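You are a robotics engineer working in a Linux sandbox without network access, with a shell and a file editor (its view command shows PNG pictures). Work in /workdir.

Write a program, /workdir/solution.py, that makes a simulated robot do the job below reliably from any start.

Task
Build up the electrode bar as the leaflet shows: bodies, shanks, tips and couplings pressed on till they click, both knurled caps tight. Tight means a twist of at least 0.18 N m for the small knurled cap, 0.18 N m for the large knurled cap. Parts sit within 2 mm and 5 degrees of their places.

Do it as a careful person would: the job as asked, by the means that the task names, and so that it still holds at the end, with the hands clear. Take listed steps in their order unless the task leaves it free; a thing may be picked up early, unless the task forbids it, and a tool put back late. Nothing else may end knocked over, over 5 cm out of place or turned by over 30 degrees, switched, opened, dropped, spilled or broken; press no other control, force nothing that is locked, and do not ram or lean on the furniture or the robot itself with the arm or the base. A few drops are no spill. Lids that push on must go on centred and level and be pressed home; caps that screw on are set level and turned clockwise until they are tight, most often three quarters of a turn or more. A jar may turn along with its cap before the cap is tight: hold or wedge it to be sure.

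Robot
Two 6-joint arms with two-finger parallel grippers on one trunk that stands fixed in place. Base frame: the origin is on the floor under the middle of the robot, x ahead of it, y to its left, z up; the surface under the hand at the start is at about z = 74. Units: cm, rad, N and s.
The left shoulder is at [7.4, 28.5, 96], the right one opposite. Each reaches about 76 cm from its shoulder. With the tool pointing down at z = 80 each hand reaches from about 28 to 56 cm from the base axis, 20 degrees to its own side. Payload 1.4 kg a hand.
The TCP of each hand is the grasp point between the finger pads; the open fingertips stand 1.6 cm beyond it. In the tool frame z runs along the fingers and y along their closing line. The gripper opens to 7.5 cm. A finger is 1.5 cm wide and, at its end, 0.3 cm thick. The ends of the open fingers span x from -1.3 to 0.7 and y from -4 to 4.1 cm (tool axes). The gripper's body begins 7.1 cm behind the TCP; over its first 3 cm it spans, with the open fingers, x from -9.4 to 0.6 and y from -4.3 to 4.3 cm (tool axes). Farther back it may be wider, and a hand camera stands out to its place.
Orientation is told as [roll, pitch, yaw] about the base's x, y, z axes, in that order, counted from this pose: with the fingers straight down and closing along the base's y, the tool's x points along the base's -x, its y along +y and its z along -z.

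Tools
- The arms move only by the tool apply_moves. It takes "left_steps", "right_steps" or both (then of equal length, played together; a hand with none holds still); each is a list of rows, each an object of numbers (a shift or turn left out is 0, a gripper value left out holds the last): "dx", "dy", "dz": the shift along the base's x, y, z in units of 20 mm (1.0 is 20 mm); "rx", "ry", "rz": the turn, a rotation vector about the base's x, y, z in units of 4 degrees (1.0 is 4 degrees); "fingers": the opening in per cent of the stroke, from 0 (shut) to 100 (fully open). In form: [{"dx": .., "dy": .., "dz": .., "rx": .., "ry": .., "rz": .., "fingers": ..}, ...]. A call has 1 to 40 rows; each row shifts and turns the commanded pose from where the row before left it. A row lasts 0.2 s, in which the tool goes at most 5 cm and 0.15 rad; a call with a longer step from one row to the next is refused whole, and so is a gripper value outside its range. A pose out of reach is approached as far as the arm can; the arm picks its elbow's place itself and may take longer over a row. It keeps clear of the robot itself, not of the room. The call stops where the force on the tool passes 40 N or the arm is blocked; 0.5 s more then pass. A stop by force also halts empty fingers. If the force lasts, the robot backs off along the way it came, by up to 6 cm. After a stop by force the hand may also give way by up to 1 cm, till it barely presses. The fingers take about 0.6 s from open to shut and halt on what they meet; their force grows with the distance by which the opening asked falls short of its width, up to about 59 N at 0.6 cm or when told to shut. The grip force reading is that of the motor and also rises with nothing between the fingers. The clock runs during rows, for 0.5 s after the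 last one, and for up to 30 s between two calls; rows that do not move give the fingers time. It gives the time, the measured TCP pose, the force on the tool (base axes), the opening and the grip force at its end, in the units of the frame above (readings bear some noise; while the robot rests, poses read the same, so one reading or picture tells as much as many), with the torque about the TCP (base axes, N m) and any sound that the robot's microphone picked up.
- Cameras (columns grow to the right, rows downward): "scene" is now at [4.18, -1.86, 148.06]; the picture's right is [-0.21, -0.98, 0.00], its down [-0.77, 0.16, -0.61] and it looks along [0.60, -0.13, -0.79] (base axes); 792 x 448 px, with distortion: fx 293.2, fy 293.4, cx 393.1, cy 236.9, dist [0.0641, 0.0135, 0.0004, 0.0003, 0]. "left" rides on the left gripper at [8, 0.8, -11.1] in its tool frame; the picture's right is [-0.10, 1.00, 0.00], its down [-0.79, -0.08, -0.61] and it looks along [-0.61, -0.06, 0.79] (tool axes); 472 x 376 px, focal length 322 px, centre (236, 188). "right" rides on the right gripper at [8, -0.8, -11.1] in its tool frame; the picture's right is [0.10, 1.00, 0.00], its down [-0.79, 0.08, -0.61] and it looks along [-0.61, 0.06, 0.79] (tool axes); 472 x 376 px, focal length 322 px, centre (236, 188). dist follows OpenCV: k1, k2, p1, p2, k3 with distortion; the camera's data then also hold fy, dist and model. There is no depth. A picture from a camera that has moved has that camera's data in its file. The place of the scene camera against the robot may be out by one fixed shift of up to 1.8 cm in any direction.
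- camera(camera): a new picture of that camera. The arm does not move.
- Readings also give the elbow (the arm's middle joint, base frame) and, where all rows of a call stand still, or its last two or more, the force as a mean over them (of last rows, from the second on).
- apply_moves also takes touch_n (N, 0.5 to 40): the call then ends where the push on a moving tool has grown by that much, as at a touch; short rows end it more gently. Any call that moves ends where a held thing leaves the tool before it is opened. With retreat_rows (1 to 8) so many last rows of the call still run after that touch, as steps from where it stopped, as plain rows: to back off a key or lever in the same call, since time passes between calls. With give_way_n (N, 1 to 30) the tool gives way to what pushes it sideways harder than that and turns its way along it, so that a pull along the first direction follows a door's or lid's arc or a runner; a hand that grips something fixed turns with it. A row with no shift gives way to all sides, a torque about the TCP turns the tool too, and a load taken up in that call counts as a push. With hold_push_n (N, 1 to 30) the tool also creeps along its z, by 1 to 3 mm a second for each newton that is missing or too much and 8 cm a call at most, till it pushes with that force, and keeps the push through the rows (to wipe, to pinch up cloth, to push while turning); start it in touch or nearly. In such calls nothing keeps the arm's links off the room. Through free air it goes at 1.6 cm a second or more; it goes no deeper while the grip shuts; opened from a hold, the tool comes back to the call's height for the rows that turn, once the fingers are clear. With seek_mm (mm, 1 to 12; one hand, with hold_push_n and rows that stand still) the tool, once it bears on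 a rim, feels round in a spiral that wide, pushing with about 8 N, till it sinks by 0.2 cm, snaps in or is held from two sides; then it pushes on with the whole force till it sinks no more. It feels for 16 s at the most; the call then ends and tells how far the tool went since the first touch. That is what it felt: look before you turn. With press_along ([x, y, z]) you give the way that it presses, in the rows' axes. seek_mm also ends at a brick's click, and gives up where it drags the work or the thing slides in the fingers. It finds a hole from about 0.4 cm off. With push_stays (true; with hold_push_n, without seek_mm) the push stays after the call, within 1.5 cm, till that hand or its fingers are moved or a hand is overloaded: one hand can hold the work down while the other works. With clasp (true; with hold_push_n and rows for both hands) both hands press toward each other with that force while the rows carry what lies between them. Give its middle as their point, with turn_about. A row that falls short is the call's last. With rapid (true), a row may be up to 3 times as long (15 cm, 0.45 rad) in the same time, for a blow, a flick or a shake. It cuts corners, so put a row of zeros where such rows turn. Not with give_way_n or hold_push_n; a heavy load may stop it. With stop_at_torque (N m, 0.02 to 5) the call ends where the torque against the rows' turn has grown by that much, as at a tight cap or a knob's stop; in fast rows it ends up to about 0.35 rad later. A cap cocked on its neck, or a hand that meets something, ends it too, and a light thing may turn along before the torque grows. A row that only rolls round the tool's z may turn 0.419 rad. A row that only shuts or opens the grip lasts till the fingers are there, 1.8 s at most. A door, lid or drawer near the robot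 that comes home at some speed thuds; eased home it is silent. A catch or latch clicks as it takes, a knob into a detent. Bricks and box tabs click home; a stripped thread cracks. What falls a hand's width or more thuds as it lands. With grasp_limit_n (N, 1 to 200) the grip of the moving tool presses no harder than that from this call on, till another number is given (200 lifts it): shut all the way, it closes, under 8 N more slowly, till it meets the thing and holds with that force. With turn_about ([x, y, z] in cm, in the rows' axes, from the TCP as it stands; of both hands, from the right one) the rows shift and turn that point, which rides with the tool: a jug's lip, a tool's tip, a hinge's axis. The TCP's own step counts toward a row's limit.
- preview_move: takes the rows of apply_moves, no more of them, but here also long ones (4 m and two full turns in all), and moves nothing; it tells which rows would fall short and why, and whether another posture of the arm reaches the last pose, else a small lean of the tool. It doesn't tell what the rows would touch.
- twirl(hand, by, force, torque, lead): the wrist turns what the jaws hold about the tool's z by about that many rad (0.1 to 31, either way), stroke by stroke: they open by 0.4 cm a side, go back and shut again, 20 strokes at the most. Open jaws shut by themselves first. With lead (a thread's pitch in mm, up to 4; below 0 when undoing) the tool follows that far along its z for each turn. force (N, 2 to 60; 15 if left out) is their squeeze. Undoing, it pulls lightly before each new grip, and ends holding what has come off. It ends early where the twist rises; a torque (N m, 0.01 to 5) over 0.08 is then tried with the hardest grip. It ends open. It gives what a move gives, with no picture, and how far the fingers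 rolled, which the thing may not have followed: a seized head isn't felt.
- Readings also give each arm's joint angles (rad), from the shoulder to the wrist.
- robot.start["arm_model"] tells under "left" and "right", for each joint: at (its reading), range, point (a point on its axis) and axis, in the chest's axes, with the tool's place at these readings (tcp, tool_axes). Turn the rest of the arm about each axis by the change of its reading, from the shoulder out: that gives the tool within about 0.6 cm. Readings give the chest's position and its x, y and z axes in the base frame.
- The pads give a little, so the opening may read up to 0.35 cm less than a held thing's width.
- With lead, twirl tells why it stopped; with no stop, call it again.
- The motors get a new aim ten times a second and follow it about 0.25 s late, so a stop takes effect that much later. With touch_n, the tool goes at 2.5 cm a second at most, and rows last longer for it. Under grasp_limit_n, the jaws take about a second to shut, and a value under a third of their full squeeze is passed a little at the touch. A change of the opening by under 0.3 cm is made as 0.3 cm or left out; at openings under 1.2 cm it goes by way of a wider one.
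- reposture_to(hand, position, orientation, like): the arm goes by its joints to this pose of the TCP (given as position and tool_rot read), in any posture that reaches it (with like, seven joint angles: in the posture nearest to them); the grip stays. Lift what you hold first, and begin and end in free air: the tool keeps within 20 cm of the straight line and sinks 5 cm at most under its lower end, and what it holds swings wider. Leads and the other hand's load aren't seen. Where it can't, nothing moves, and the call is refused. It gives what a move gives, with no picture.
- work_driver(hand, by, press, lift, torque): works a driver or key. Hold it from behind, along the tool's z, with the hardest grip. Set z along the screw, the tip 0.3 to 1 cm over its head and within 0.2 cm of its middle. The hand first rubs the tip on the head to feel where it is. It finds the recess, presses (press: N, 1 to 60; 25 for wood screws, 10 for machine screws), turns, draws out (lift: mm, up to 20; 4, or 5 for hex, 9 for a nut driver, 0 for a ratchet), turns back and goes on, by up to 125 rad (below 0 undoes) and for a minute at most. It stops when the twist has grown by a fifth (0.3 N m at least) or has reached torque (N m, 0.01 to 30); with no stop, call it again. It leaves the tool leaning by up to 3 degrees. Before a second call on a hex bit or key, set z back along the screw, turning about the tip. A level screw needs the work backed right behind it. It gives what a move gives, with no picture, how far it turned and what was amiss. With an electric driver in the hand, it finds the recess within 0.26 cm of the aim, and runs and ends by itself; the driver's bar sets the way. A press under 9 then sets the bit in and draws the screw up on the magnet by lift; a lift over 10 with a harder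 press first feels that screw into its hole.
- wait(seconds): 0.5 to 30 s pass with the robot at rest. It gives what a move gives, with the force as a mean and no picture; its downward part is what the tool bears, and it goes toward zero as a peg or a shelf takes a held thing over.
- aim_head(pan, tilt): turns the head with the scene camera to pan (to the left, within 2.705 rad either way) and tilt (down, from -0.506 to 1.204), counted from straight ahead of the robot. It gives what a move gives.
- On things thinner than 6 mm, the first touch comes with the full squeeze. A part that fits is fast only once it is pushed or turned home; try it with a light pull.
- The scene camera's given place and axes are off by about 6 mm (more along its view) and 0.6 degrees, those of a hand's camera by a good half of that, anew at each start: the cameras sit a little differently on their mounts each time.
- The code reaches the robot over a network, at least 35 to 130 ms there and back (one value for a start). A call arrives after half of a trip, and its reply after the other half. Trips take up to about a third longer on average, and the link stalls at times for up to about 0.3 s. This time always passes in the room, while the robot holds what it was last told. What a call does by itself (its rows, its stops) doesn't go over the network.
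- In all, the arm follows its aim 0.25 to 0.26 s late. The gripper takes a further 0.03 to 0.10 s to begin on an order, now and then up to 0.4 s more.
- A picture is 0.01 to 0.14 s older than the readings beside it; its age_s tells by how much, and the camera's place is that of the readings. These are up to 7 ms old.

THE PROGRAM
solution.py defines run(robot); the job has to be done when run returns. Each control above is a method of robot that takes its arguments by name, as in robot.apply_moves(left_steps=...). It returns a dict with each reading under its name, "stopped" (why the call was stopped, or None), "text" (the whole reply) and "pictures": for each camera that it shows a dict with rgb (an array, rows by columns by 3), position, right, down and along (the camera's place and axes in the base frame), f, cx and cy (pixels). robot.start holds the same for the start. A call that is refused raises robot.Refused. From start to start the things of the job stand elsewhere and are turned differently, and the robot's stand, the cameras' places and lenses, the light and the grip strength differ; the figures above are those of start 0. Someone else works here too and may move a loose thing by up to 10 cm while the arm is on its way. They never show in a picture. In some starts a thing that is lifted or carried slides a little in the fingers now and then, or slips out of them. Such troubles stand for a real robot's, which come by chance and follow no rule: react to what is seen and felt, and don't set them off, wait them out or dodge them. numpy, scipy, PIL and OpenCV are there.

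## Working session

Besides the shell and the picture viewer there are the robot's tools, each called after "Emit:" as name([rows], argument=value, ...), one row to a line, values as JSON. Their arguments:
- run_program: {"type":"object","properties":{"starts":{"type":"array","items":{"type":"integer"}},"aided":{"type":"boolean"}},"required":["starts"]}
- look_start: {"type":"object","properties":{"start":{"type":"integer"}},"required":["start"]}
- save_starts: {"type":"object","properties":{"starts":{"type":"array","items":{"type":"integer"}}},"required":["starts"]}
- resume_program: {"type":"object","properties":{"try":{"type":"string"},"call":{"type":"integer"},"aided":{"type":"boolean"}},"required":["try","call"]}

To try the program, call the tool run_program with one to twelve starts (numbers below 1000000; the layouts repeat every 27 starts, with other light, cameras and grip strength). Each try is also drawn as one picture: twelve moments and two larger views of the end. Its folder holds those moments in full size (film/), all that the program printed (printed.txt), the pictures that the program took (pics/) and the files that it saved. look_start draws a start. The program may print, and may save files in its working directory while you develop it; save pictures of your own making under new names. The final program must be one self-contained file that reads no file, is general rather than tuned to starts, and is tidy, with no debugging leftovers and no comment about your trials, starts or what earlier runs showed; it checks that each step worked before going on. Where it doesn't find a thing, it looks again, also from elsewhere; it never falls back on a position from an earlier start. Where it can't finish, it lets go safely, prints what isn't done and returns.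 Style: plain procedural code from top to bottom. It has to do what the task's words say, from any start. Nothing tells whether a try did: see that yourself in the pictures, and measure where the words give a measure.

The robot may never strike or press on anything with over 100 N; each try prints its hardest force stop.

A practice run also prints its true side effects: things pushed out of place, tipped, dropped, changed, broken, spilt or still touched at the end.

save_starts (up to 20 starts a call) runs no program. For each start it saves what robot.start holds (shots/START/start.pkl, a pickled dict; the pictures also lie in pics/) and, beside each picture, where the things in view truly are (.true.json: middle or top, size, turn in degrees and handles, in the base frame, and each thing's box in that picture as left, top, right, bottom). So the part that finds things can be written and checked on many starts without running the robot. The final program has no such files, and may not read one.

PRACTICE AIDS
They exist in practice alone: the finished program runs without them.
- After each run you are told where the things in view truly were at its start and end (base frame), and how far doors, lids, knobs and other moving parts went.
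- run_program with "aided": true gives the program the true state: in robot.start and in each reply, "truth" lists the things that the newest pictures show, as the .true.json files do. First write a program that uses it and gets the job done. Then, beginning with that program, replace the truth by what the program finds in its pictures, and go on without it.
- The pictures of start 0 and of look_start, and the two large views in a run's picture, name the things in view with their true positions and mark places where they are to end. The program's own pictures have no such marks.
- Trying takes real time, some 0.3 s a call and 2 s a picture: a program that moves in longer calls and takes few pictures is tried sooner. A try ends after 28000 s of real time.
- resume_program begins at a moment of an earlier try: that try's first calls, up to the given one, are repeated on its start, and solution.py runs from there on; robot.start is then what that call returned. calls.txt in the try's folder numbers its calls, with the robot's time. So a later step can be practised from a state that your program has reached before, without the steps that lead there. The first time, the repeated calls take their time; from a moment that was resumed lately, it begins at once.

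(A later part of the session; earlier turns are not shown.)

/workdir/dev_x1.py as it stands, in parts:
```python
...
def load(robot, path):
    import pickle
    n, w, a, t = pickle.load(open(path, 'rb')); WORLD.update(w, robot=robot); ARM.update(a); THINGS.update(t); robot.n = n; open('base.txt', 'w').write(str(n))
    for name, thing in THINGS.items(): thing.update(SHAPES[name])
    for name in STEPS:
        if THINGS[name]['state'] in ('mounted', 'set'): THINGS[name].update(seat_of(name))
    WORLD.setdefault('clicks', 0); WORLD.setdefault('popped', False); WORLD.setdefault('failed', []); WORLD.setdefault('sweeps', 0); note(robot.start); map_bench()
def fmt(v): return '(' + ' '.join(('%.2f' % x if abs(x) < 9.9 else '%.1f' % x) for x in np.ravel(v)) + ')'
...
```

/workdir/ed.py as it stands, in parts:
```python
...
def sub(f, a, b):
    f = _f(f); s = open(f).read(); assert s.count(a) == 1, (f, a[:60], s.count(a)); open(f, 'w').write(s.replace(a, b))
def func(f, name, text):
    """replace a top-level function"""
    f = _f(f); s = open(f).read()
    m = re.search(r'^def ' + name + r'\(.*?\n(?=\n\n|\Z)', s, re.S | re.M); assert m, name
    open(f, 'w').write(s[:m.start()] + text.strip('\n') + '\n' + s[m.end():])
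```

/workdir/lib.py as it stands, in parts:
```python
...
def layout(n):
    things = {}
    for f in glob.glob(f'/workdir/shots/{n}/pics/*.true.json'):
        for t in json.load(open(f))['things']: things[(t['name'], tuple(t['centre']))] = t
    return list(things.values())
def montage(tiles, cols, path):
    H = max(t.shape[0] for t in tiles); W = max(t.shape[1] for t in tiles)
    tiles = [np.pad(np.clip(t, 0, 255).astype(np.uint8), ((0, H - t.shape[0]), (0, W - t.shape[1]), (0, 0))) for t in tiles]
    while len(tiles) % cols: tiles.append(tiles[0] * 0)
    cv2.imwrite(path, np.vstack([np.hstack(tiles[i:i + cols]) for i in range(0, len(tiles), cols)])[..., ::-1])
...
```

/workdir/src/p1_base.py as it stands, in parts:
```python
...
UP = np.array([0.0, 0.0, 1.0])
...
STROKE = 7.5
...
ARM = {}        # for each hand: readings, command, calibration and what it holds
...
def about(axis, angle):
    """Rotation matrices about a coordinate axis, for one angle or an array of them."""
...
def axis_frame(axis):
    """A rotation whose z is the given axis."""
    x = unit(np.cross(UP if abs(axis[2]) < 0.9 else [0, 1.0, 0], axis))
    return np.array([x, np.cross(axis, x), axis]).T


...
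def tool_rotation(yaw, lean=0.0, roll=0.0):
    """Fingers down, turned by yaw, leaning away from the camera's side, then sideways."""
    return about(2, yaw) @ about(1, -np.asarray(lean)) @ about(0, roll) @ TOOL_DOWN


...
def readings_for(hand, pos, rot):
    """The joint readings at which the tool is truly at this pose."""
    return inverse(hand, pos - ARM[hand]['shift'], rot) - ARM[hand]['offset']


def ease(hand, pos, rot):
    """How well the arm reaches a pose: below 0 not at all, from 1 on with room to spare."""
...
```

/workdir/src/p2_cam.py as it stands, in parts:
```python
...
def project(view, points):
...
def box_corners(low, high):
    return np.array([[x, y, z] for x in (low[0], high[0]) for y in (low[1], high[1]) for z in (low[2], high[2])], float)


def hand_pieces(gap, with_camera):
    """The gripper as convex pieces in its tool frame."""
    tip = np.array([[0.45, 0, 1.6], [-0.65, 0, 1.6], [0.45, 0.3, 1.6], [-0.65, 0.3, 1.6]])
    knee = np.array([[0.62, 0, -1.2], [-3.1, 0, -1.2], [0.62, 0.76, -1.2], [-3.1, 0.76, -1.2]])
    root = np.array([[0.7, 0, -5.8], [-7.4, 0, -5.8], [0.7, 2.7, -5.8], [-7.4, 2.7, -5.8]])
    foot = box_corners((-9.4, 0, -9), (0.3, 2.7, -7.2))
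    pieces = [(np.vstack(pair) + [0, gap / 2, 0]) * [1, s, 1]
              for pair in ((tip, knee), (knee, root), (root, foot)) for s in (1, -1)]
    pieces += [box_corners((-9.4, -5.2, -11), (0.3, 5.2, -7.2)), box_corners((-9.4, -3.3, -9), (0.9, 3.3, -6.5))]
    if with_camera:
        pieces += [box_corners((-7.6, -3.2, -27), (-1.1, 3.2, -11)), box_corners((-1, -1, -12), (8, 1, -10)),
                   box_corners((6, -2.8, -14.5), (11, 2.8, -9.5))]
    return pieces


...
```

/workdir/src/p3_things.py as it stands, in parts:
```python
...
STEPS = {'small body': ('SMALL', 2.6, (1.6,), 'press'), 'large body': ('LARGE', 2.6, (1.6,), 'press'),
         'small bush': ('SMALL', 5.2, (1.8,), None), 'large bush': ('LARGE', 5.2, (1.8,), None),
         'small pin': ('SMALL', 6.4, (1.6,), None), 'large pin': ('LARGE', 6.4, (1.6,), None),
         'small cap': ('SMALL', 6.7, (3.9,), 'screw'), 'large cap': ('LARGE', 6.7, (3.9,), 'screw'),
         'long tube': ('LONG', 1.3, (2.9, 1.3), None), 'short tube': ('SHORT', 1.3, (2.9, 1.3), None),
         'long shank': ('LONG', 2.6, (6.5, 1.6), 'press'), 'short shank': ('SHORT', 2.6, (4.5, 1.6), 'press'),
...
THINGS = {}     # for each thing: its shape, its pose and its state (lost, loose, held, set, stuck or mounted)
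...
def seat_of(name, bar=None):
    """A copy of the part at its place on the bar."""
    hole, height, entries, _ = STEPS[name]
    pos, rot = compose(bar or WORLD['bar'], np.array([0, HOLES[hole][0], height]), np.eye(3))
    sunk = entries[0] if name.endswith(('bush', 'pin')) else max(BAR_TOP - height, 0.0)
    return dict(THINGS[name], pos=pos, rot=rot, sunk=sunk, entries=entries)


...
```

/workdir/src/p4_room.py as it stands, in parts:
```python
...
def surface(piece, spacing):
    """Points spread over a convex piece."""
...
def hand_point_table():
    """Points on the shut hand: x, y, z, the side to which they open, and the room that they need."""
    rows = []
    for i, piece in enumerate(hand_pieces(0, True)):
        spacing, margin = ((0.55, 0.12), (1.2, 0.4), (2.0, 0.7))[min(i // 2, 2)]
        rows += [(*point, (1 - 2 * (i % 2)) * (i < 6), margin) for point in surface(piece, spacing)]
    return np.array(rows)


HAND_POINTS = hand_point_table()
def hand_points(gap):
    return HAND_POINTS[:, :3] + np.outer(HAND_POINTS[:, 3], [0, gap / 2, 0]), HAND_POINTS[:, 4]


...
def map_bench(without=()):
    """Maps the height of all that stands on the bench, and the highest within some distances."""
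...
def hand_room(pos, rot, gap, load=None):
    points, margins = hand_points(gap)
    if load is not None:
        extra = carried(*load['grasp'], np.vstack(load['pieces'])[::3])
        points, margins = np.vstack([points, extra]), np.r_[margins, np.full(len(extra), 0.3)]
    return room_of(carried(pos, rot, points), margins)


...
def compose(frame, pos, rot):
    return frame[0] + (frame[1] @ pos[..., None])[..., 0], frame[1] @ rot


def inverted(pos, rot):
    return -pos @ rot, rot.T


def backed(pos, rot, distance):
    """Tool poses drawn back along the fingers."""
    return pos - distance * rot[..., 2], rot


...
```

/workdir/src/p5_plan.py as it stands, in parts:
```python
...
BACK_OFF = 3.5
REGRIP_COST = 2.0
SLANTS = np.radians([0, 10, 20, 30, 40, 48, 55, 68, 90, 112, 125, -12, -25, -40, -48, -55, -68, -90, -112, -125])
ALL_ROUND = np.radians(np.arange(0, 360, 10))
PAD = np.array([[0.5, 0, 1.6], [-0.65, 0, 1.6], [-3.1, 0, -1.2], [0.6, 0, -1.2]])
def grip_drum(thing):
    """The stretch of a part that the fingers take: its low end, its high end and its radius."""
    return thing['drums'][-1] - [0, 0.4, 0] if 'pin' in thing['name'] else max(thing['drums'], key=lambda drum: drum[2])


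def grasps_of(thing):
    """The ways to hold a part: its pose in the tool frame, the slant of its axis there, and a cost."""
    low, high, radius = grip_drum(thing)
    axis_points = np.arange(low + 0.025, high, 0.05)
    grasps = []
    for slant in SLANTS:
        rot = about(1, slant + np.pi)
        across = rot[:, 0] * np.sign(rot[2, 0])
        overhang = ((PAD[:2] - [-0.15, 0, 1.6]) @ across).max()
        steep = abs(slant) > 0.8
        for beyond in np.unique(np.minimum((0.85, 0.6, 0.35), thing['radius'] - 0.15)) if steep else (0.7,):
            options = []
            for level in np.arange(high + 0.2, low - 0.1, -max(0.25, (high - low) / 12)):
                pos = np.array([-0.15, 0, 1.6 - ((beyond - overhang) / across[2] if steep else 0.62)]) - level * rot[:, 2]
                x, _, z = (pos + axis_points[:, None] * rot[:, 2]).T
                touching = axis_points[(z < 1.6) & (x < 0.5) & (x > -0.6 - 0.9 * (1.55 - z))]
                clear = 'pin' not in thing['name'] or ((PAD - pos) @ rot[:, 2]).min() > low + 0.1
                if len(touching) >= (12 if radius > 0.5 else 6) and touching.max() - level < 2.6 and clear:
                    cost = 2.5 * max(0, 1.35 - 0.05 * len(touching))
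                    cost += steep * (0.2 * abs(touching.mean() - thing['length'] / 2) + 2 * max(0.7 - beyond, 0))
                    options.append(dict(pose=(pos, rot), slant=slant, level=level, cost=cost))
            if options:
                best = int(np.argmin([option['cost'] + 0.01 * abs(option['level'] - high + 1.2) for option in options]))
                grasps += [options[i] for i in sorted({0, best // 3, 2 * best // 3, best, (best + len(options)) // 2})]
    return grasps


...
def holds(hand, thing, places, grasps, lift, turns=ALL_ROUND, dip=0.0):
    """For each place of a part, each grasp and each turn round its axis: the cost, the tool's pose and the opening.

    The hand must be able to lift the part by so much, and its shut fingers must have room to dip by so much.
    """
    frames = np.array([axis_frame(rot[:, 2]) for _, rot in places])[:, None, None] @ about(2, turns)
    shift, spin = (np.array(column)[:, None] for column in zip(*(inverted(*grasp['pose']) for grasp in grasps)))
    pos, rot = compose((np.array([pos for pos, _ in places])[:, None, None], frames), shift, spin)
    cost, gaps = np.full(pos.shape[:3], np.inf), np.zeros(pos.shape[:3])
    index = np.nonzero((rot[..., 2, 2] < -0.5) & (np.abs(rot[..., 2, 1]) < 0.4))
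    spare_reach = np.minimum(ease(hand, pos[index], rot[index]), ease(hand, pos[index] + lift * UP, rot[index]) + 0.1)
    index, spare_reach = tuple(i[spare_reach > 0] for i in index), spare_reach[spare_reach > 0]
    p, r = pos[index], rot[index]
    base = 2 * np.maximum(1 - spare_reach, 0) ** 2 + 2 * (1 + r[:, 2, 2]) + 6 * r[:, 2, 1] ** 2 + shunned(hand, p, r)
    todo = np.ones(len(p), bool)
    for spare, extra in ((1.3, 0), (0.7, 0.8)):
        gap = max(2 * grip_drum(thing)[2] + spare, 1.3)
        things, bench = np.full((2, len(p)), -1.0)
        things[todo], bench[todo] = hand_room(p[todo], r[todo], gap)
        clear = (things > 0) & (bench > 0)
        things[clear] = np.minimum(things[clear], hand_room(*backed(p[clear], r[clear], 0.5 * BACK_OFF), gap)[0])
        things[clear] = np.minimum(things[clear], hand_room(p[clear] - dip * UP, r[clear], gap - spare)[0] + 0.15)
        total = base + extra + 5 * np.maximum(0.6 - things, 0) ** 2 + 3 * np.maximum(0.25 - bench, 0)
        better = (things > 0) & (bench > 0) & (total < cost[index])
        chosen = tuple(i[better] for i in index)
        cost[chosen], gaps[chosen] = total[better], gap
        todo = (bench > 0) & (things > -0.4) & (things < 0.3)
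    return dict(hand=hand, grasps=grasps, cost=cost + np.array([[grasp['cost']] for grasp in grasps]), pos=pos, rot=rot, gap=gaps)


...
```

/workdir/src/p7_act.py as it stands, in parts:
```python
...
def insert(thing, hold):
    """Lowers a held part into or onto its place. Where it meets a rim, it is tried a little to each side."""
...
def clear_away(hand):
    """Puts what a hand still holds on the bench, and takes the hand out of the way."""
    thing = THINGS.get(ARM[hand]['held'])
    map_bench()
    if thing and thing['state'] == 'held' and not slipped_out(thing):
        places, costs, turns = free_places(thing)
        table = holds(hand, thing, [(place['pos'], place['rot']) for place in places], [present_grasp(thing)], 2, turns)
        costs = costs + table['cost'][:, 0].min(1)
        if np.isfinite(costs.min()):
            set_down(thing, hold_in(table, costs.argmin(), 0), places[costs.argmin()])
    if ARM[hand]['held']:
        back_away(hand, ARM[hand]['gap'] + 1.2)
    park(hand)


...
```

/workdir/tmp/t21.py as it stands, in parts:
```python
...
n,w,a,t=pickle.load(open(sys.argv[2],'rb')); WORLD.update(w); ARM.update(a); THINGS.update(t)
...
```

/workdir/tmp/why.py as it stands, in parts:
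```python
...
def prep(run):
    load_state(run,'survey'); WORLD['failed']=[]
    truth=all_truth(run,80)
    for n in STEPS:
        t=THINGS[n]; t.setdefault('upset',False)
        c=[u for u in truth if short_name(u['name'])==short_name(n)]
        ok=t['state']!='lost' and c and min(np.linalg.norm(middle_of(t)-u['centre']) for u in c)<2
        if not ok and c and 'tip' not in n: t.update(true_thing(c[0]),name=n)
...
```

```bash
cd /workdir && cat runs/029_start7/out.txt | cut -c1-150 | awk '/^lean/{print; n=0; next} {a[n++]=$0; print}' | head -90; python3 - <<'EOF'
import sys; sys.path.insert(0,'/workdir')
from lib import *
views,A=pickle.load(open('runs/029_start7/views.pkl','rb')); ARM.update(A)
tiles=[]
for v in views:
    im=cv2.resize(np.clip(v['image'],0,255).astype(np.uint8),None,fx=1.6,fy=1.6,interpolation=cv2.INTER_CUBIC)
    p,r=v['tools']['right']
    for piece in hand_pieces(3.0,True):
        px=(project(v,p+piece@r.T)+.5)*1.6
        cv2.polylines(im,[cv2.convexHull(px.astype(np.int32))],True,(255,0,255),1)
    tiles.append(np.ascontiguousarray(im[::-1,::-1]))
montage(tiles,2,'tmp/m.png')
EOF
```

```text
lean 45 0 ease 2.2760623512962543
  d 0.4 err -0.28 F (-2.00 0.00 1.20) M (0.02 0.02 0.03) support (0.70 0.00 0.71) 2.32
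  d 0.8 err -0.08 F (0.10 -1.10 1.30) M (-0.01 0.05 0.04) support (0.71 0.00 0.71) 2.12
  d 1.2 err -0.25 F (-2.00 0.50 1.40) M (0.00 0.05 0.01) support (0.70 0.00 0.71) 1.55
  d 1.6 err 0.11 F (0.30 -0.10 1.60) M (0.05 0.05 0.05) support (0.71 0.00 0.71) 1.51
  d 2.0 err 0.43 F (-4.20 1.10 5.00) M (0.00 0.13 0.06) support (0.71 0.00 0.71) 1.43
  d 2.4 err 0.83 F (-7.50 2.10 8.10) M (0.00 0.08 0.01) support (0.71 0.00 0.70) 1.43
lean 55 0 ease 1.850789326998771
  d 0.4 err -0.14 F (0.70 0.50 0.30) M (0.07 0.04 -0.03) support (0.82 -0.00 0.58) 4.02
  d 0.8 err -0.19 F (-2.50 0.90 1.90) M (0.03 0.04 -0.01) support (0.81 -0.00 0.58) 3.58
  d 1.2 err -0.22 F (0.20 -0.40 1.60) M (0.02 0.00 -0.02) support (0.82 -0.00 0.58) 3.14
  d 1.6 err -0.30 F (0.00 0.60 1.30) M (0.01 0.05 0.04) support (0.81 0.00 0.58) 2.66
  d 2.0 err -0.22 F (-2.90 1.00 -1.10) M (0.01 -0.06 -0.05) support (0.82 -0.00 0.58) 2.34
  d 2.4 err -0.32 F (-3.20 1.40 3.30) M (-0.01 0.09 0.08) support (0.81 0.00 0.58) 1.84
  d 2.8 err -0.32 F (-1.00 0.80 1.00) M (-0.01 0.00 -0.01) support (0.81 0.00 0.58) 1.44
  d 3.2 err 0.04 F (-2.80 1.30 2.10) M (0.02 0.08 0.01) support (0.82 -0.00 0.58) 1.41
  d 3.6 err 0.39 F (-3.10 0.70 6.10) M (0.22 1.04 0.00) support (0.82 0.00 0.57) 1.35
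  d 4.0 err 0.79 F (-3.10 0.40 7.50) M (0.21 0.92 0.12) support (0.82 0.00 0.57) 1.35
  d 4.4 err 1.14 F (-8.80 1.90 12.9) M (0.22 1.04 0.00) support (0.82 0.00 0.57) 1.30
lean 65 0 ease 1.5185752754248751
  d 0.4 err 0.33 F (0.40 -1.00 1.70) M (0.01 0.04 -0.02) support (0.91 -0.00 0.42) 6.88
  d 0.8 err 0.06 F (-1.40 0.40 1.00) M (0.04 0.06 0.04) support (0.91 0.00 0.42) 6.21
  d 1.2 err 0.07 F (-1.30 0.70 1.60) M (0.01 0.06 0.04) support (0.91 0.00 0.42) 5.82
  d 1.6 err 0.12 F (-6.60 2.20 3.10) M (0.00 -0.02 0.01) support (0.91 0.00 0.42) 5.48
  d 2.0 err -0.00 F (-2.40 1.40 1.50) M (0.02 0.01 0.04) support (0.91 0.00 0.42) 4.95
  d 2.4 err 0.06 F (-1.80 0.40 0.10) M (-0.02 0.04 0.01) support (0.91 -0.00 0.42) 4.62
  d 2.8 err 0.08 F (-1.00 1.20 0.60) M (0.03 0.06 0.04) support (0.91 0.00 0.42) 4.23
  d 3.2 err 0.45 F (-0.50 1.90 7.80) M (0.38 1.80 0.04) support (0.91 0.00 0.41) 4.21
  d 3.6 err 0.82 F (-6.00 1.90 6.20) M (0.19 1.21 -0.01) support (0.91 0.00 0.42) 4.18
lean 80 0 ease 1.037375315545849
  d 0.4 err -0.14 F (-2.30 -0.10 1.10) M (-0.01 0.02 -0.01) support (0.98 0.00 0.18) 9.64
  d 0.8 err -0.11 F (-1.50 0.40 0.80) M (0.01 0.04 0.01) support (0.98 -0.00 0.18) 9.27
  d 1.2 err -0.11 F (-1.50 1.10 1.40) M (0.01 0.02 -0.01) support (0.98 0.00 0.18) 8.87
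  d 1.6 err -0.25 F (-1.70 1.40 1.00) M (-0.01 -0.01 -0.01) support (0.98 -0.00 0.18) 8.33
  d 2.0 err -0.07 F (-1.10 0.60 1.50) M (0.01 0.06 0.01) support (0.98 -0.00 0.18) 8.11
  d 2.4 err 0.11 F (-1.70 1.40 3.10) M (0.03 0.26 -0.01) support (0.98 0.00 0.18) 7.89
  d 2.8 err 0.58 F (-3.80 0.90 6.60) M (0.20 0.92 -0.02) support (0.99 0.00 0.17) 7.97
  d 3.2 err 1.09 F (-7.10 1.40 10.3) M (0.37 1.75 0.01) support (0.99 0.00 0.16) 8.08
lean 65 25 ease 1.5173464489578827
  d 0.4 err -0.04 F (0.60 -0.30 -0.30) M (0.00 0.00 0.00) support (0.82 -0.38 0.43) 6.66
  d 0.8 err -0.26 F (-0.60 0.80 -0.20) M (0.04 0.05 -0.03) support (0.81 -0.38 0.44) 6.03
  d 1.2 err -0.20 F (-1.70 0.70 0.90) M (0.02 0.06 0.01) support (0.82 -0.38 0.43) 5.70
  d 1.6 err -0.09 F (-1.70 0.60 2.00) M (-0.02 0.05 0.02) support (0.82 -0.38 0.43) 5.40
  d 2.0 err -0.11 F (0.90 0.00 0.10) M (0.03 0.02 -0.02) support (0.82 -0.38 0.43) 4.99
  d 2.4 err -0.03 F (-1.60 0.00 1.20) M (-0.01 0.02 0.05) support (0.82 -0.38 0.43) 4.67
  d 2.8 err -0.12 F (-1.20 0.20 1.00) M (-0.03 0.03 -0.05) support (0.82 -0.38 0.43) 4.17
  d 3.2 err -0.15 F (-1.10 0.10 1.40) M (-0.01 0.05 -0.05) support (0.82 -0.38 0.43) 3.74
  d 3.6 err 0.10 F (-1.80 0.20 2.40) M (0.09 0.21 0.09) support (0.82 -0.38 0.43) 3.59
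  d 4.0 err 0.46 F (-4.30 1.90 5.80) M (0.15 0.66 0.09) support (0.82 -0.38 0.43) 3.56
  d 4.4 err 0.83 F (-6.40 1.60 11.1) M (0.44 1.79 0.30) support (0.82 -0.39 0.43) 3.52
lean 65 -25 ease 1.4924124695367305
  d 0.4 err 0.28 F (-1.00 0.10 1.70) M (0.00 0.06 0.03) support (0.82 0.39 0.41) 6.97
  d 0.8 err 0.25 F (-1.00 0.00 1.60) M (0.01 0.03 0.00) support (0.82 0.38 0.42) 6.55
  d 1.2 err 0.08 F (-2.00 0.10 1.30) M (0.01 0.03 0.00) support (0.82 0.38 0.42) 5.98
  d 1.6 err -0.11 F (-0.20 0.30 -0.70) M (-0.04 -0.01 0.00) support (0.82 0.38 0.42) 5.38
  d 2.0 err 0.22 F (-1.60 1.00 1.80) M (-0.02 0.04 0.03) support (0.82 0.38 0.42) 5.32
  d 2.4 err 0.10 F (-1.30 0.70 3.30) M (0.02 0.06 0.05) support (0.82 0.39 0.42) 4.79
  d 2.8 err 0.26 F (0.60 0.20 -1.10) M (0.02 0.01 0.00) support (0.82 0.38 0.42) 4.55
  d 3.2 err 0.37 F (-0.30 0.80 -1.40) M (0.03 0.00 0.01) support (0.82 0.38 0.41) 4.27
  d 3.6 err 0.21 F (-1.20 -0.60 0.60) M (0.01 0.04 0.03) support (0.82 0.38 0.42) 3.70
  d 4.0 err 0.22 F (-1.60 0.50 0.80) M (0.04 0.02 -0.04) support (0.82 0.38 0.42) 3.31
  d 4.4 err 0.72 F (-2.70 0.80 4.10) M (-0.03 0.09 -0.09) support (0.82 0.39 0.41) 3.41
  d 4.8 err 1.06 F (-4.60 2.80 8.60) M (0.13 1.41 -0.45) support (0.82 0.39 0.41) 3.35
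lean 80 45 ease 0.6740532697225945
  d 0.4 err 0.02 F (-2.30 1.20 2.60) M (0.03 0.03 -0.03) support (0.70 -0.70 0.18) 8.58
  d 0.8 err -0.18 F (-0.90 -0.40 1.40) M (-0.03 0.02 -0.01) support (0.70 -0.70 0.18) 7.98
  d 1.2 err -0.10 F (-1.10 1.20 1.40) M (-0.04 0.02 -0.04) support (0.70 -0.70 0.18) 7.66
  d 1.6 err -0.05 F (-0.20 -0.30 0.50) M (0.00 0.04 -0.01) support (0.70 -0.70 0.18) 7.31
  d 2.0 err -0.06 F (-1.70 0.00 0.60) M (-0.06 -0.03 0.04) support (0.70 -0.70 0.18) 6.90
  d 2.4 err -0.06 F (-0.50 0.50 3.60) M (0.01 0.13 0.04) support (0.70 -0.70 0.18) 6.50
  d 2.8 err -0.03 F (-1.20 0.00 1.60) M (0.00 0.09 0.03) support (0.70 -0.70 0.18) 6.13
  d 3.2 err 0.58 F (-1.40 0.60 2.00) M (0.02 -0.06 -0.01) support (0.70 -0.70 0.16) 6.34
  d 3.6 err 1.01 F (-2.70 0.20 4.80) M (0.17 0.57 0.21) support (0.70 -0.70 0.16) 6.37
lean 80 -45 ease 0.6041697218351807
  d 0.4 err -0.03 F (-2.00 1.30 2.90) M (0.00 0.01 -0.07) support (0.69 0.70 0.18) 8.53
  d 0.8 err -0.04 F (-0.60 -0.90 1.50) M (0.04 0.03 -0.05) support (0.69 0.70 0.18) 8.12
  d 1.2 err 0.04 F (0.10 0.40 1.60) M (0.03 0.06 -0.03) support (0.69 0.70 0.18) 7.80
  d 1.6 err 0.00 F (-1.00 0.90 0.90) M (0.01 0.03 -0.03) support (0.69 0.70 0.18) 7.36
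  d 2.0 err -0.05 F (-0.50 0.30 1.00) M (0.01 0.02 -0.06) support (0.69 0.70 0.18) 6.91
  d 2.4 err -0.01 F (-1.40 -0.30 1.90) M (-0.03 0.06 -0.01) support (0.70 0.70 0.18) 6.55
  d 2.8 err -0.06 F (-0.80 0.50 1.30) M (0.00 0.06 -0.01) support (0.70 0.70 0.18) 6.10
  d 3.2 err -0.10 F (-2.50 1.00 5.20) M (0.02 0.12 -0.03) support (0.70 0.70 0.18) 5.66
  d 3.6 err 0.04 F (-0.10 0.70 0.80) M (0.02 0.04 0.01) support (0.70 0.70 0.18) 5.40
  d 4.0 err 0.01 F (-0.40 0.30 1.90) M (0.03 0.09 -0.02) support (0.69 0.70 0.18) 4.97
  d 4.4 err 0.50 F (-1.20 0.00 4.30) M (0.01 0.42 -0.13) support (0.70 0.70 0.17) 5.06
  d 4.8 err 0.99 F (-1.30 1.40 4.30) M (-0.02 0.54 -0.20) support (0.69 0.70 0.15) 5.15
real 89 cpu 1
```

View /workdir/tmp/m.png

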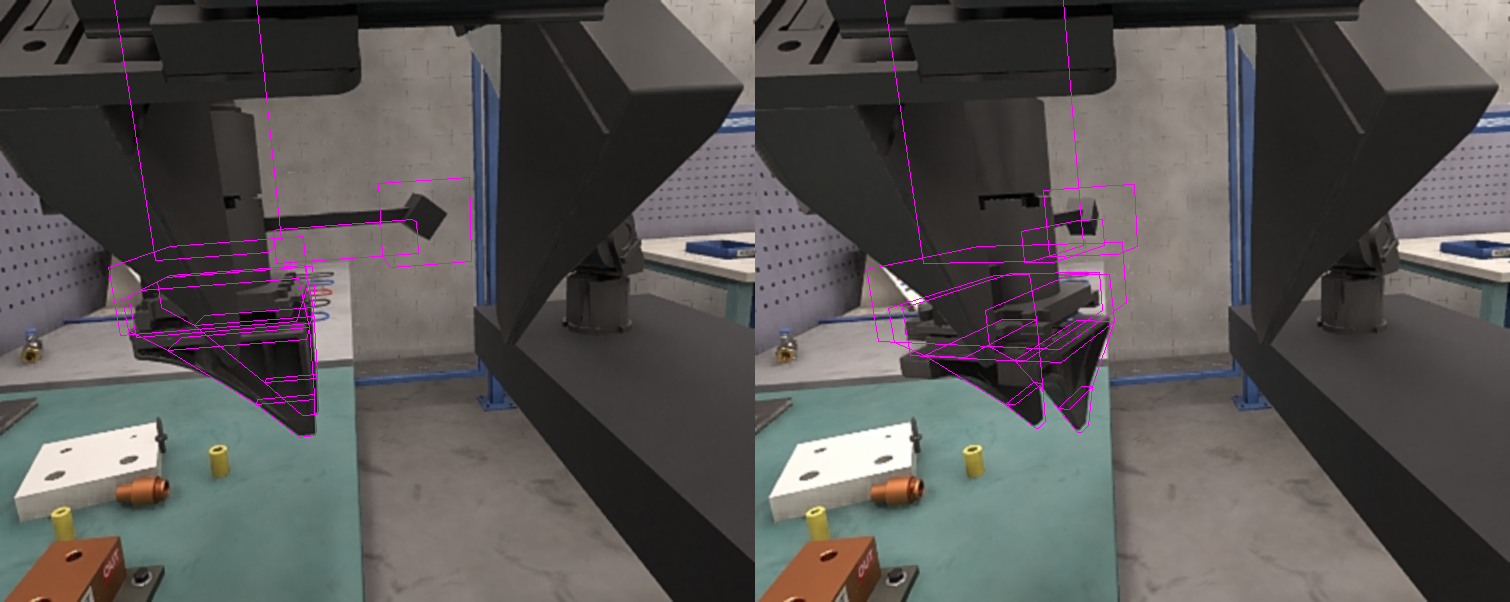

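```bash
cd /workdir && cat ed.py && cp -r src tmp/src_v3 && python3 - <<'EOF'
from ed import *
sub('p2',"""        pieces += [box_corners((-7.6, -3.2, -27), (-1.1, 3.2, -11)), box_corners((-1, -1, -12), (8, 1, -10)),
                   box_corners((6, -2.8, -14.5), (11, 2.8, -9.5))]""",
"""        camera = box_corners((-0.95, -1.75, -0.95), (0.95, 1.75, 0.95)) @ about(1, 0.66) + [8.9, 0, -11.85]
        pieces += [box_corners((-7.6, -3.2, -27), (-1.1, 3.2, -11)), box_corners((-1, -1.2, -12.8), (8, 1.2, -11.4)), camera]""")
sub('p4',"""        spacing, margin = ((0.55, 0.12), (1.2, 0.4), (2.0, 0.7))[min(i // 2, 2)]""",
"""        spacing, margin = (0.55, 0.12) if i < 2 else (1.2, 0.4) if i < 4 or i > 8 else (2.0, 0.7)""")
sub('p4',"""    return HAND_POINTS[:, :3] + np.outer(HAND_POINTS[:, 3], [0, gap / 2, 0]), HAND_POINTS[:, 4]""",
"""    return HAND_POINTS[:, :3] + np.multiply.outer(gap, np.outer(HAND_POINTS[:, 3], [0, 0.5, 0])), HAND_POINTS[:, 4]""")
sub('p5',"""SLANTS = np.radians([0, 10, 20, 30, 40, 48, 55, 68, 90, 112, 125, -12, -25, -40, -48, -55, -68, -90, -112, -125])""",
"""SLANTS = np.radians([0, 10, 20, 30, 40, 48, 55, 68, 90, 112, 125, 138, -12, -25, -40, -48, -55, -68, -90, -112, -125, -138])""")
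sub('p5',"options.append(dict(pose=(pos, rot), slant=slant, level=level, cost=cost))","options.append(dict(pose=(pos, rot), slant=slant, level=level, width=2 * radius, cost=cost))")
func('p5','present_grasp','''def rough_grasps(thing):
    """Ways to take a lying part only to shift it: askew, by its ends or by a thin stretch."""
    skin, grasps = np.vstack([surface(piece, 0.3) for piece in thing['pieces']]), []
    levels = np.linspace(0.6, thing['length'] - 0.6, 5)
    for level, skew, lean in product(levels, np.arange(20) * np.pi / 10, np.radians([0, 25, 40, 50])):
        upright = tool_rotation(skew, lean).T
        rot = upright @ about(1, np.pi / 2)
        pos = PAD[0] + (min(0.8, thing['radius'] - 0.3) * upright[:, 2] - [0.6 * np.cos(lean), 0, 0] @ about(1, lean)) - level * rot[:, 2]
        x, y, z = (pos + skin @ rot.T).T
        y = y[(z < 1.6) & (x < 0.7) & (x > -0.85 - 0.9 * (1.6 - z))]
        if np.ptp(y) < STROKE - 1.3:
            pos[1] -= (y.min() + y.max()) / 2
            cost = 1.5 * abs(np.sin(2 * skew)) + abs(np.sin(skew)) + 0.3 * abs(level - thing['length'] / 2)
            grasps.append(dict(pose=(pos, rot), slant=None, level=level, width=np.ptp(y), cost=cost))
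    return grasps


def present_grasp(thing):
    return dict(pose=thing['grasp'], slant=np.inf, level=0.0, width=thing['width'], cost=0.0)''')
sub('p5',"""        gap = max(2 * grip_drum(thing)[2] + spare, 1.3)
        things, bench = np.full((2, len(p)), -1.0)
        things[todo], bench[todo] = hand_room(p[todo], r[todo], gap)
        clear = (things > 0) & (bench > 0)
        things[clear] = np.minimum(things[clear], hand_room(*backed(p[clear], r[clear], 0.5 * BACK_OFF), gap)[0])
        things[clear] = np.minimum(things[clear], hand_room(p[clear] - dip * UP, r[clear], gap - spare)[0] + 0.15)
""","""        gap = np.maximum(width + spare, 1.3)
        things, bench = np.full((2, len(p)), -1.0)
        things[todo], bench[todo] = hand_room(p[todo], r[todo], gap[todo])
        clear = (things > 0) & (bench > 0)
        things[clear] = np.minimum(things[clear], hand_room(*backed(p[clear], r[clear], 0.5 * BACK_OFF), gap[clear])[0])
        things[clear] = np.minimum(things[clear], hand_room(p[clear] - dip * UP, r[clear], width[clear])[0] + 0.15)
""")
sub('p5',"    p, r = pos[index], rot[index]\n","    p, r, width = pos[index], rot[index], np.array([grasp['width'] for grasp in grasps])[index[1]]\n")
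sub('p5',"cost[chosen], gaps[chosen] = total[better], gap\n        todo = (bench > 0) & (things > -0.4) & (things < 0.3)","cost[chosen], gaps[chosen] = total[better], gap[better]\n        todo = (np.minimum(things, 3 * bench) > -0.4) & (np.minimum(things, 3 * bench) < 0.3)")
EOF
sed -i "s/            if c>6:/            if c>5:\n                R=rough_grasps(t) if abs(t['rot'][2,2])<.5 else []\n                if R: hs=min((hold_in(tb,0,tb['cost'][0].min(1).argmin()) for tb in [holds(h,t,[(t['pos'],t['rot'])],R,1.5) for h in ARM]),key=lambda h:h['cost']); print('   rough %.1f'%hs['cost'],hs['hand'],'w %.1f lev %.1f skew %.0f lean %.0f'%(hs['grasp']['width'],hs['grasp']['level'],np.degrees(np.arcsin(hs['grasp']['pose'][1][1,2])),np.degrees(np.arccos(-hs['tool'][1][2,2]))))/" tmp/why.py
time python3 tmp/why.py 028_start0 025_start1 028_start2 025_start3 028_start4 025_start5 028_start6 028_start7 027_start8 027_start9 027_start10 028_start11 028_start12 028_start14
```

```text
import glob, re
def _f(f):
    return glob.glob('/workdir/src/' + f + '*')[0] if f.startswith('p') else f
def sub(f, a, b):
    f = _f(f); s = open(f).read(); assert s.count(a) == 1, (f, a[:60], s.count(a)); open(f, 'w').write(s.replace(a, b))
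def func(f, name, text):
    """replace a top-level function"""
    f = _f(f); s = open(f).read()
    m = re.search(r'^def ' + name + r'\(.*?\n(?=\n\n|\Z)', s, re.S | re.M); assert m, name
    open(f, 'w').write(s[:m.start()] + text.strip('\n') + '\n' + s[m.end():])
   rough 1.8 right w 4.6 lev 2.2 skew -72 lean 0
028_start0 small body (48.9 -31.7 75.3) axis (0.97 -0.25 0.00) inf bar (48.0 -10.9)
      l: ease -0.76 reach n=0 bench - things|bench - | ease|room - wide -
      r: ease 2.56 reach n=300 bench 0.84 things|bench -0.10 | ease|room - wide -
   rough inf left w 2.1 lev 0.6 skew 0 lean 90
028_start0 long shank (52.4 -0.14 75.8) axis (-0.34 -0.94 0.00) inf bar (48.0 -10.9)
      l: ease 2.07 reach n=261 bench 1.13 things|bench -0.12 | ease|room -0.76 wide -0.76
      r: ease 2.76 reach n=237 bench 1.37 things|bench -0.39 | ease|room -0.76 wide -0.76
   rough inf left w 2.0 lev 0.6 skew 0 lean 90
028_start2 red coupling (50.7 7.05 75.0) axis (-1.00 0.01 -0.00) inf bar (48.2 -11.0)
      l: ease 2.76 reach n=289 bench 0.54 things|bench -0.13 | ease|room - wide -
      r: ease 2.76 reach n=191 bench 0.54 things|bench -0.26 | ease|room - wide -
   rough inf left w 2.0 lev 0.6 skew 0 lean 90
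028_start6 red coupling (56.9 -6.54 75.0) axis (0.71 0.71 -0.00) inf bar (48.1 -11.1)
      l: ease -0.13 reach n=0 bench - things|bench - | ease|room -0.75 wide -0.75
      r: ease 2.75 reach n=204 bench 0.53 things|bench -0.30 | ease|room -0.75 wide -0.75
   rough inf left w 2.2 lev 0.6 skew 0 lean 90
028_start7 short shank (74.6 36.1 75.1) axis (-0.03 -1.00 -0.00) inf bar (53.1 4.16)
      l: ease -0.73 reach n=0 bench - things|bench - | ease|room -0.73 wide -0.73
      r: ease -0.75 reach n=0 bench - things|bench - | ease|room -0.75 wide -0.75
027_start9 large bush (75.8 -18.5 75.4) axis (-0.00 -0.00 1.00) 6.3 bar (52.9 4.16)
      l: ease -0.76 reach n=0 bench - things|bench - | ease|room -0.76 wide -0.76
      r: ease 0.78 reach n=75 bench 1.60 things|bench 0.09 | ease|room 0.37 wide 0.37
   rough inf left w 2.2 lev 0.6 skew 0 lean 90
027_start9 short shank (67.8 2.04 75.1) axis (-0.30 0.95 -0.00) inf bar (52.9 4.16)
      l: ease 0.51 reach n=4 bench -0.35 things|bench - | ease|room -0.14 wide -0.14
      r: ease -0.77 reach n=0 bench - things|bench - | ease|room -0.77 wide -0.77
real	0m39.124s
user	0m36.141s
sys	0m2.191s
```

```bash
cd /workdir && python3 - <<'EOF'
from ed import *
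sub('p5',"""        pos = PAD[0] + (min(0.8, thing['radius'] - 0.3) * upright[:, 2] - [0.6 * np.cos(lean), 0, 0] @ about(1, lean)) - level * rot[:, 2]
""","""        inward = 0.6 * (1 - lean)
        pos = PAD[0] - [inward, 0, 0] + (min(0.8, thing['radius'] - 0.3) - inward * np.sin(lean)) * upright[:, 2] - level * rot[:, 2]
""")
sub('p5',"np.radians([0, 25, 40, 50])","np.radians([0, 20, 35, 45, 53])")
EOF
time python3 tmp/why.py 028_start0 028_start2 028_start6 028_start7 027_start9; grep -n "long shank\|red water" -A0 /dev/null; python3 - <<'EOF'
import sys; sys.path.insert(0,'/workdir')
from lib import *
for n,k in ((0,'long copper'),(2,'red'),(2,'black'),(2,'white'),(0,'white'),(0,'small el')):
    print(n,[t for t in layout(n) if t['name'].startswith(k)][0])
EOF
```

```text
   rough 1.1 right w 2.0 lev 0.6 skew 0 lean 35
028_start0 small body (48.9 -31.7 75.3) axis (0.97 -0.25 0.00) inf bar (48.0 -10.9)
      l: ease -0.76 reach n=0 bench - things|bench - | ease|room - wide -
      r: ease 2.56 reach n=300 bench 0.84 things|bench -0.10 | ease|room - wide -
   rough 3.7 right w 3.1 lev 0.6 skew -36 lean 28
028_start0 long shank (52.4 -0.14 75.8) axis (-0.34 -0.94 0.00) inf bar (48.0 -10.9)
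      l: ease 2.07 reach n=261 bench 1.13 things|bench -0.12 | ease|room -0.76 wide -0.76
      r: ease 2.76 reach n=237 bench 1.37 things|bench -0.39 | ease|room -0.76 wide -0.76
   rough inf left w 2.0 lev 0.6 skew 0 lean 90
028_start2 red coupling (50.7 7.05 75.0) axis (-1.00 0.01 -0.00) inf bar (48.2 -11.0)
      l: ease 2.76 reach n=289 bench 0.54 things|bench -0.13 | ease|room - wide -
      r: ease 2.76 reach n=191 bench 0.54 things|bench -0.26 | ease|room - wide -
   rough 2.1 right w 1.9 lev 0.6 skew 18 lean 20
028_start6 red coupling (56.9 -6.54 75.0) axis (0.71 0.71 -0.00) inf bar (48.1 -11.1)
      l: ease -0.13 reach n=0 bench - things|bench - | ease|room -0.75 wide -0.75
      r: ease 2.75 reach n=204 bench 0.53 things|bench -0.30 | ease|room -0.75 wide -0.75
   rough inf left w 2.2 lev 0.6 skew 0 lean 90
028_start7 short shank (74.6 36.1 75.1) axis (-0.03 -1.00 -0.00) inf bar (53.1 4.16)
      l: ease -0.73 reach n=0 bench - things|bench - | ease|room -0.73 wide -0.73
      r: ease -0.75 reach n=0 bench - things|bench - | ease|room -0.75 wide -0.75
027_start9 large bush (75.8 -18.5 75.4) axis (-0.00 -0.00 1.00) 6.3 bar (52.9 4.16)
      l: ease -0.76 reach n=0 bench - things|bench - | ease|room -0.76 wide -0.76
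      r: ease 0.78 reach n=75 bench 1.60 things|bench 0.09 | ease|room 0.37 wide 0.37
   rough inf left w 2.2 lev 0.6 skew 0 lean 90
027_start9 short shank (67.8 2.04 75.1) axis (-0.30 0.95 -0.00) inf bar (52.9 4.16)
      l: ease 0.51 reach n=4 bench -0.35 things|bench - | ease|room -0.14 wide -0.14
      r: ease -0.77 reach n=0 bench - things|bench - | ease|room -0.77 wide -0.77
0 {'name': 'long copper shank', 'centre': [52.4, -0.3, 75.9], 'size': [2.2, 2.2, 7.6], 'yaw': -21.0, 'tilt': 90, 'foot_top_z': [74.5, 77.2], 'box': [211, 223, 257, 233]}
2 {'name': 'red water coupling', 'centre': [50.7, 7.0, 75.0], 'size': [2.0, 2.0, 4.8], 'yaw': 89.0, 'tilt': 90, 'foot_top_z': [73.6, 76.4]}
2 {'name': 'black shank holder', 'centre': [54.0, 13.2, 75.4], 'size': [10.4, 17.0, 2.8], 'yaw': -92.0, 'tilt': 0, 'foot_top_z': [74.0, 76.8], 'box': [0, 201, 77, 280]}
2 {'name': 'white stem holder', 'centre': [54.0, -39.0, 75.3], 'size': [11.2, 12.0, 2.6], 'yaw': -90.0, 'tilt': 0, 'foot_top_z': [74.0, 76.6]}
real	0m16.757s
user	0m15.552s
sys	0m1.280s
Traceback (most recent call last):
  File "<stdin>", line 4, in <module>
IndexError: list index out of range
```

```bash
cd /workdir && cat > tmp/why2.py <<'EOF'
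import sys; sys.path.insert(0,'/workdir'); sys.path.insert(0,'/workdir/tmp')
from why import *
for run,name in (('028_start2','red coupling'),('028_start7','short shank'),('027_start9','short shank')):
    prep(run)
    for n in STEPS:
        if n==name: break
        THINGS[n].update(seat_of(n),state='mounted')
    t=THINGS[name]; map_bench([name]); G=rough_grasps(t)
    print(run,len(G),sorted({round(g['width'],1) for g in G})[-5:])
    for hand in ARM:
        frames = axis_frame(t['rot'][:, 2])[None,None,None] @ about(2, ALL_ROUND)
        shift, spin = (np.array(column)[:, None] for column in zip(*(inverted(*g['pose']) for g in G)))
        pos, rot = compose((t['pos'][None,None,None], frames), shift, spin)
        gi=np.repeat(np.arange(len(G)),36)
        pos=pos.reshape(-1,3); rot=rot.reshape(-1,3,3)
        ok=(rot[:,2,2]<-0.5)&(np.abs(rot[:,2,1])<0.4); pos,rot,gi=pos[ok],rot[ok],gi[ok]
        w=np.array([g['width'] for g in G])[gi]
        e=ease(hand,pos,rot); e2=ease(hand,pos+1.5*UP,rot); th,be=hand_room(pos,rot,w+.7)
        sc=np.min([e,e2+.1,th,be],0)
        for i in np.argsort(-sc)[:4]:
            g=G[gi[i]]; print('  ',hand,'e %.2f %.2f th %.2f be %.2f w %.1f lev %.1f skew %.0f lean %.0f roll %.0f'%(e[i],e2[i],th[i],be[i],w[i],g['level'],np.degrees(np.arcsin(g['pose'][1][1,2])),np.degrees(np.arccos(-rot[i][2,2])),np.degrees(np.arcsin(rot[i][2,1]))),fmt(readings_for(hand,pos[i],rot[i])))
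EOF
python3 tmp/why2.py
```

```text
028_start2 500 [np.float64(4.1), np.float64(4.2), np.float64(4.3), np.float64(4.5), np.float64(4.7)]
   left e 0.21 0.21 th -0.12 be 0.43 w 4.7 lev 4.1 skew 90 lean 3 roll -0 (0.41 1.03 1.14 0.96 1.58 1.97)
   left e 0.14 0.14 th -0.12 be 0.36 w 4.7 lev 4.1 skew 90 lean 5 roll -0 (0.42 1.04 1.11 0.99 1.61 1.98)
   left e 0.85 0.80 th -0.12 be 0.21 w 4.7 lev 0.6 skew -72 lean 11 roll -3 (0.47 1.16 0.88 1.09 1.34 -1.41)
   left e 1.18 1.18 th -0.12 be 0.18 w 4.7 lev 4.1 skew 72 lean 17 roll -6 (0.50 0.99 1.20 0.86 1.83 1.77)
   right e 0.25 0.18 th -0.12 be 0.16 w 4.5 lev 4.1 skew 72 lean 19 roll -9 (0.73 1.29 0.64 0.87 1.55 -0.57)
   right e 0.50 0.45 th -0.12 be -0.08 w 3.5 lev 3.3 skew 54 lean 22 roll -12 (0.76 1.25 0.74 0.77 1.69 -0.25)
   right e 1.19 1.16 th -0.12 be -0.05 w 3.2 lev 4.1 skew 54 lean 29 roll -22 (0.82 1.13 1.01 0.55 1.85 -0.35)
   right e 0.86 0.82 th -0.12 be -0.05 w 3.0 lev 1.5 skew 36 lean 27 roll 8 (0.65 1.19 0.88 0.58 1.45 0.09)
028_start7 500 [np.float64(5.2), np.float64(5.3), np.float64(5.4), np.float64(5.6), np.float64(5.7)]
   left e -0.35 -0.27 th -0.40 be -0.20 w 5.7 lev 2.8 skew -72 lean 54 roll 6 (-0.13 1.55 0.40 0.35 1.29 -0.32)
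   left e 0.22 0.26 th -0.40 be -0.29 w 5.6 lev 2.8 skew -90 lean 55 roll 0 (-0.10 1.44 0.63 0.18 1.49 -0.03)
   left e -0.09 -0.04 th -0.40 be 0.21 w 5.6 lev 2.8 skew -90 lean 53 roll 0 (-0.10 1.49 0.51 0.30 1.49 -0.03)
   left e 0.24 0.28 th -0.40 be -0.27 w 5.6 lev 2.8 skew -90 lean 55 roll 0 (-0.10 1.44 0.64 0.18 1.49 -0.03)
   right e -0.75 -0.75 th -0.70 be -0.31 w 2.6 lev 3.9 skew 18 lean 54 roll 19 (0.62 1.56 0.24 1.22 0.62 -0.91)
   right e -0.75 -0.75 th -0.70 be -0.02 w 2.2 lev 3.9 skew -0 lean 54 roll -10 (0.68 1.59 0.24 0.49 0.98 -0.58)
   right e -0.75 -0.75 th -0.70 be 0.21 w 2.2 lev 3.9 skew -0 lean 53 roll 0 (0.66 1.58 0.24 0.59 0.89 -0.50)
   right e -0.75 -0.75 th -0.70 be -0.02 w 2.2 lev 3.9 skew -0 lean 54 roll 10 (0.64 1.58 0.24 0.68 0.79 -0.43)
027_start9 500 [np.float64(5.2), np.float64(5.3), np.float64(5.4), np.float64(5.6), np.float64(5.7)]
   left e 0.17 0.18 th 0.40 be -0.06 w 2.6 lev 3.9 skew 18 lean 49 roll 9 (0.35 1.41 0.61 0.35 1.23 -0.53)
   left e 0.03 0.04 th 0.84 be -0.23 w 2.2 lev 3.9 skew -0 lean 48 roll 20 (0.34 1.44 0.55 0.43 1.13 -0.90)
   left e 0.35 0.36 th 0.43 be -0.24 w 2.2 lev 5.0 skew -0 lean 48 roll 20 (0.33 1.38 0.68 0.37 1.12 -0.91)
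   left e 0.02 0.07 th 0.60 be -0.27 w 2.2 lev 1.7 skew -0 lean 56 roll 20 (0.34 1.48 0.55 0.30 1.02 -0.86)
   right e 0.23 0.25 th -0.17 be -0.03 w 4.1 lev 5.0 skew 54 lean 52 roll -12 (0.49 1.42 0.63 0.15 1.41 -0.47)
   right e 0.44 0.46 th -0.31 be -0.21 w 4.4 lev 3.9 skew 54 lean 52 roll -12 (0.48 1.38 0.72 0.11 1.41 -0.47)
   right e 0.56 0.58 th -0.37 be -0.33 w 5.0 lev 2.8 skew 54 lean 52 roll -12 (0.47 1.36 0.76 0.08 1.40 -0.48)
   right e -0.22 -0.20 th 1.30 be -0.39 w 3.5 lev 2.8 skew 36 lean 49 roll -16 (0.44 1.49 0.45 0.37 1.23 -0.79)
```

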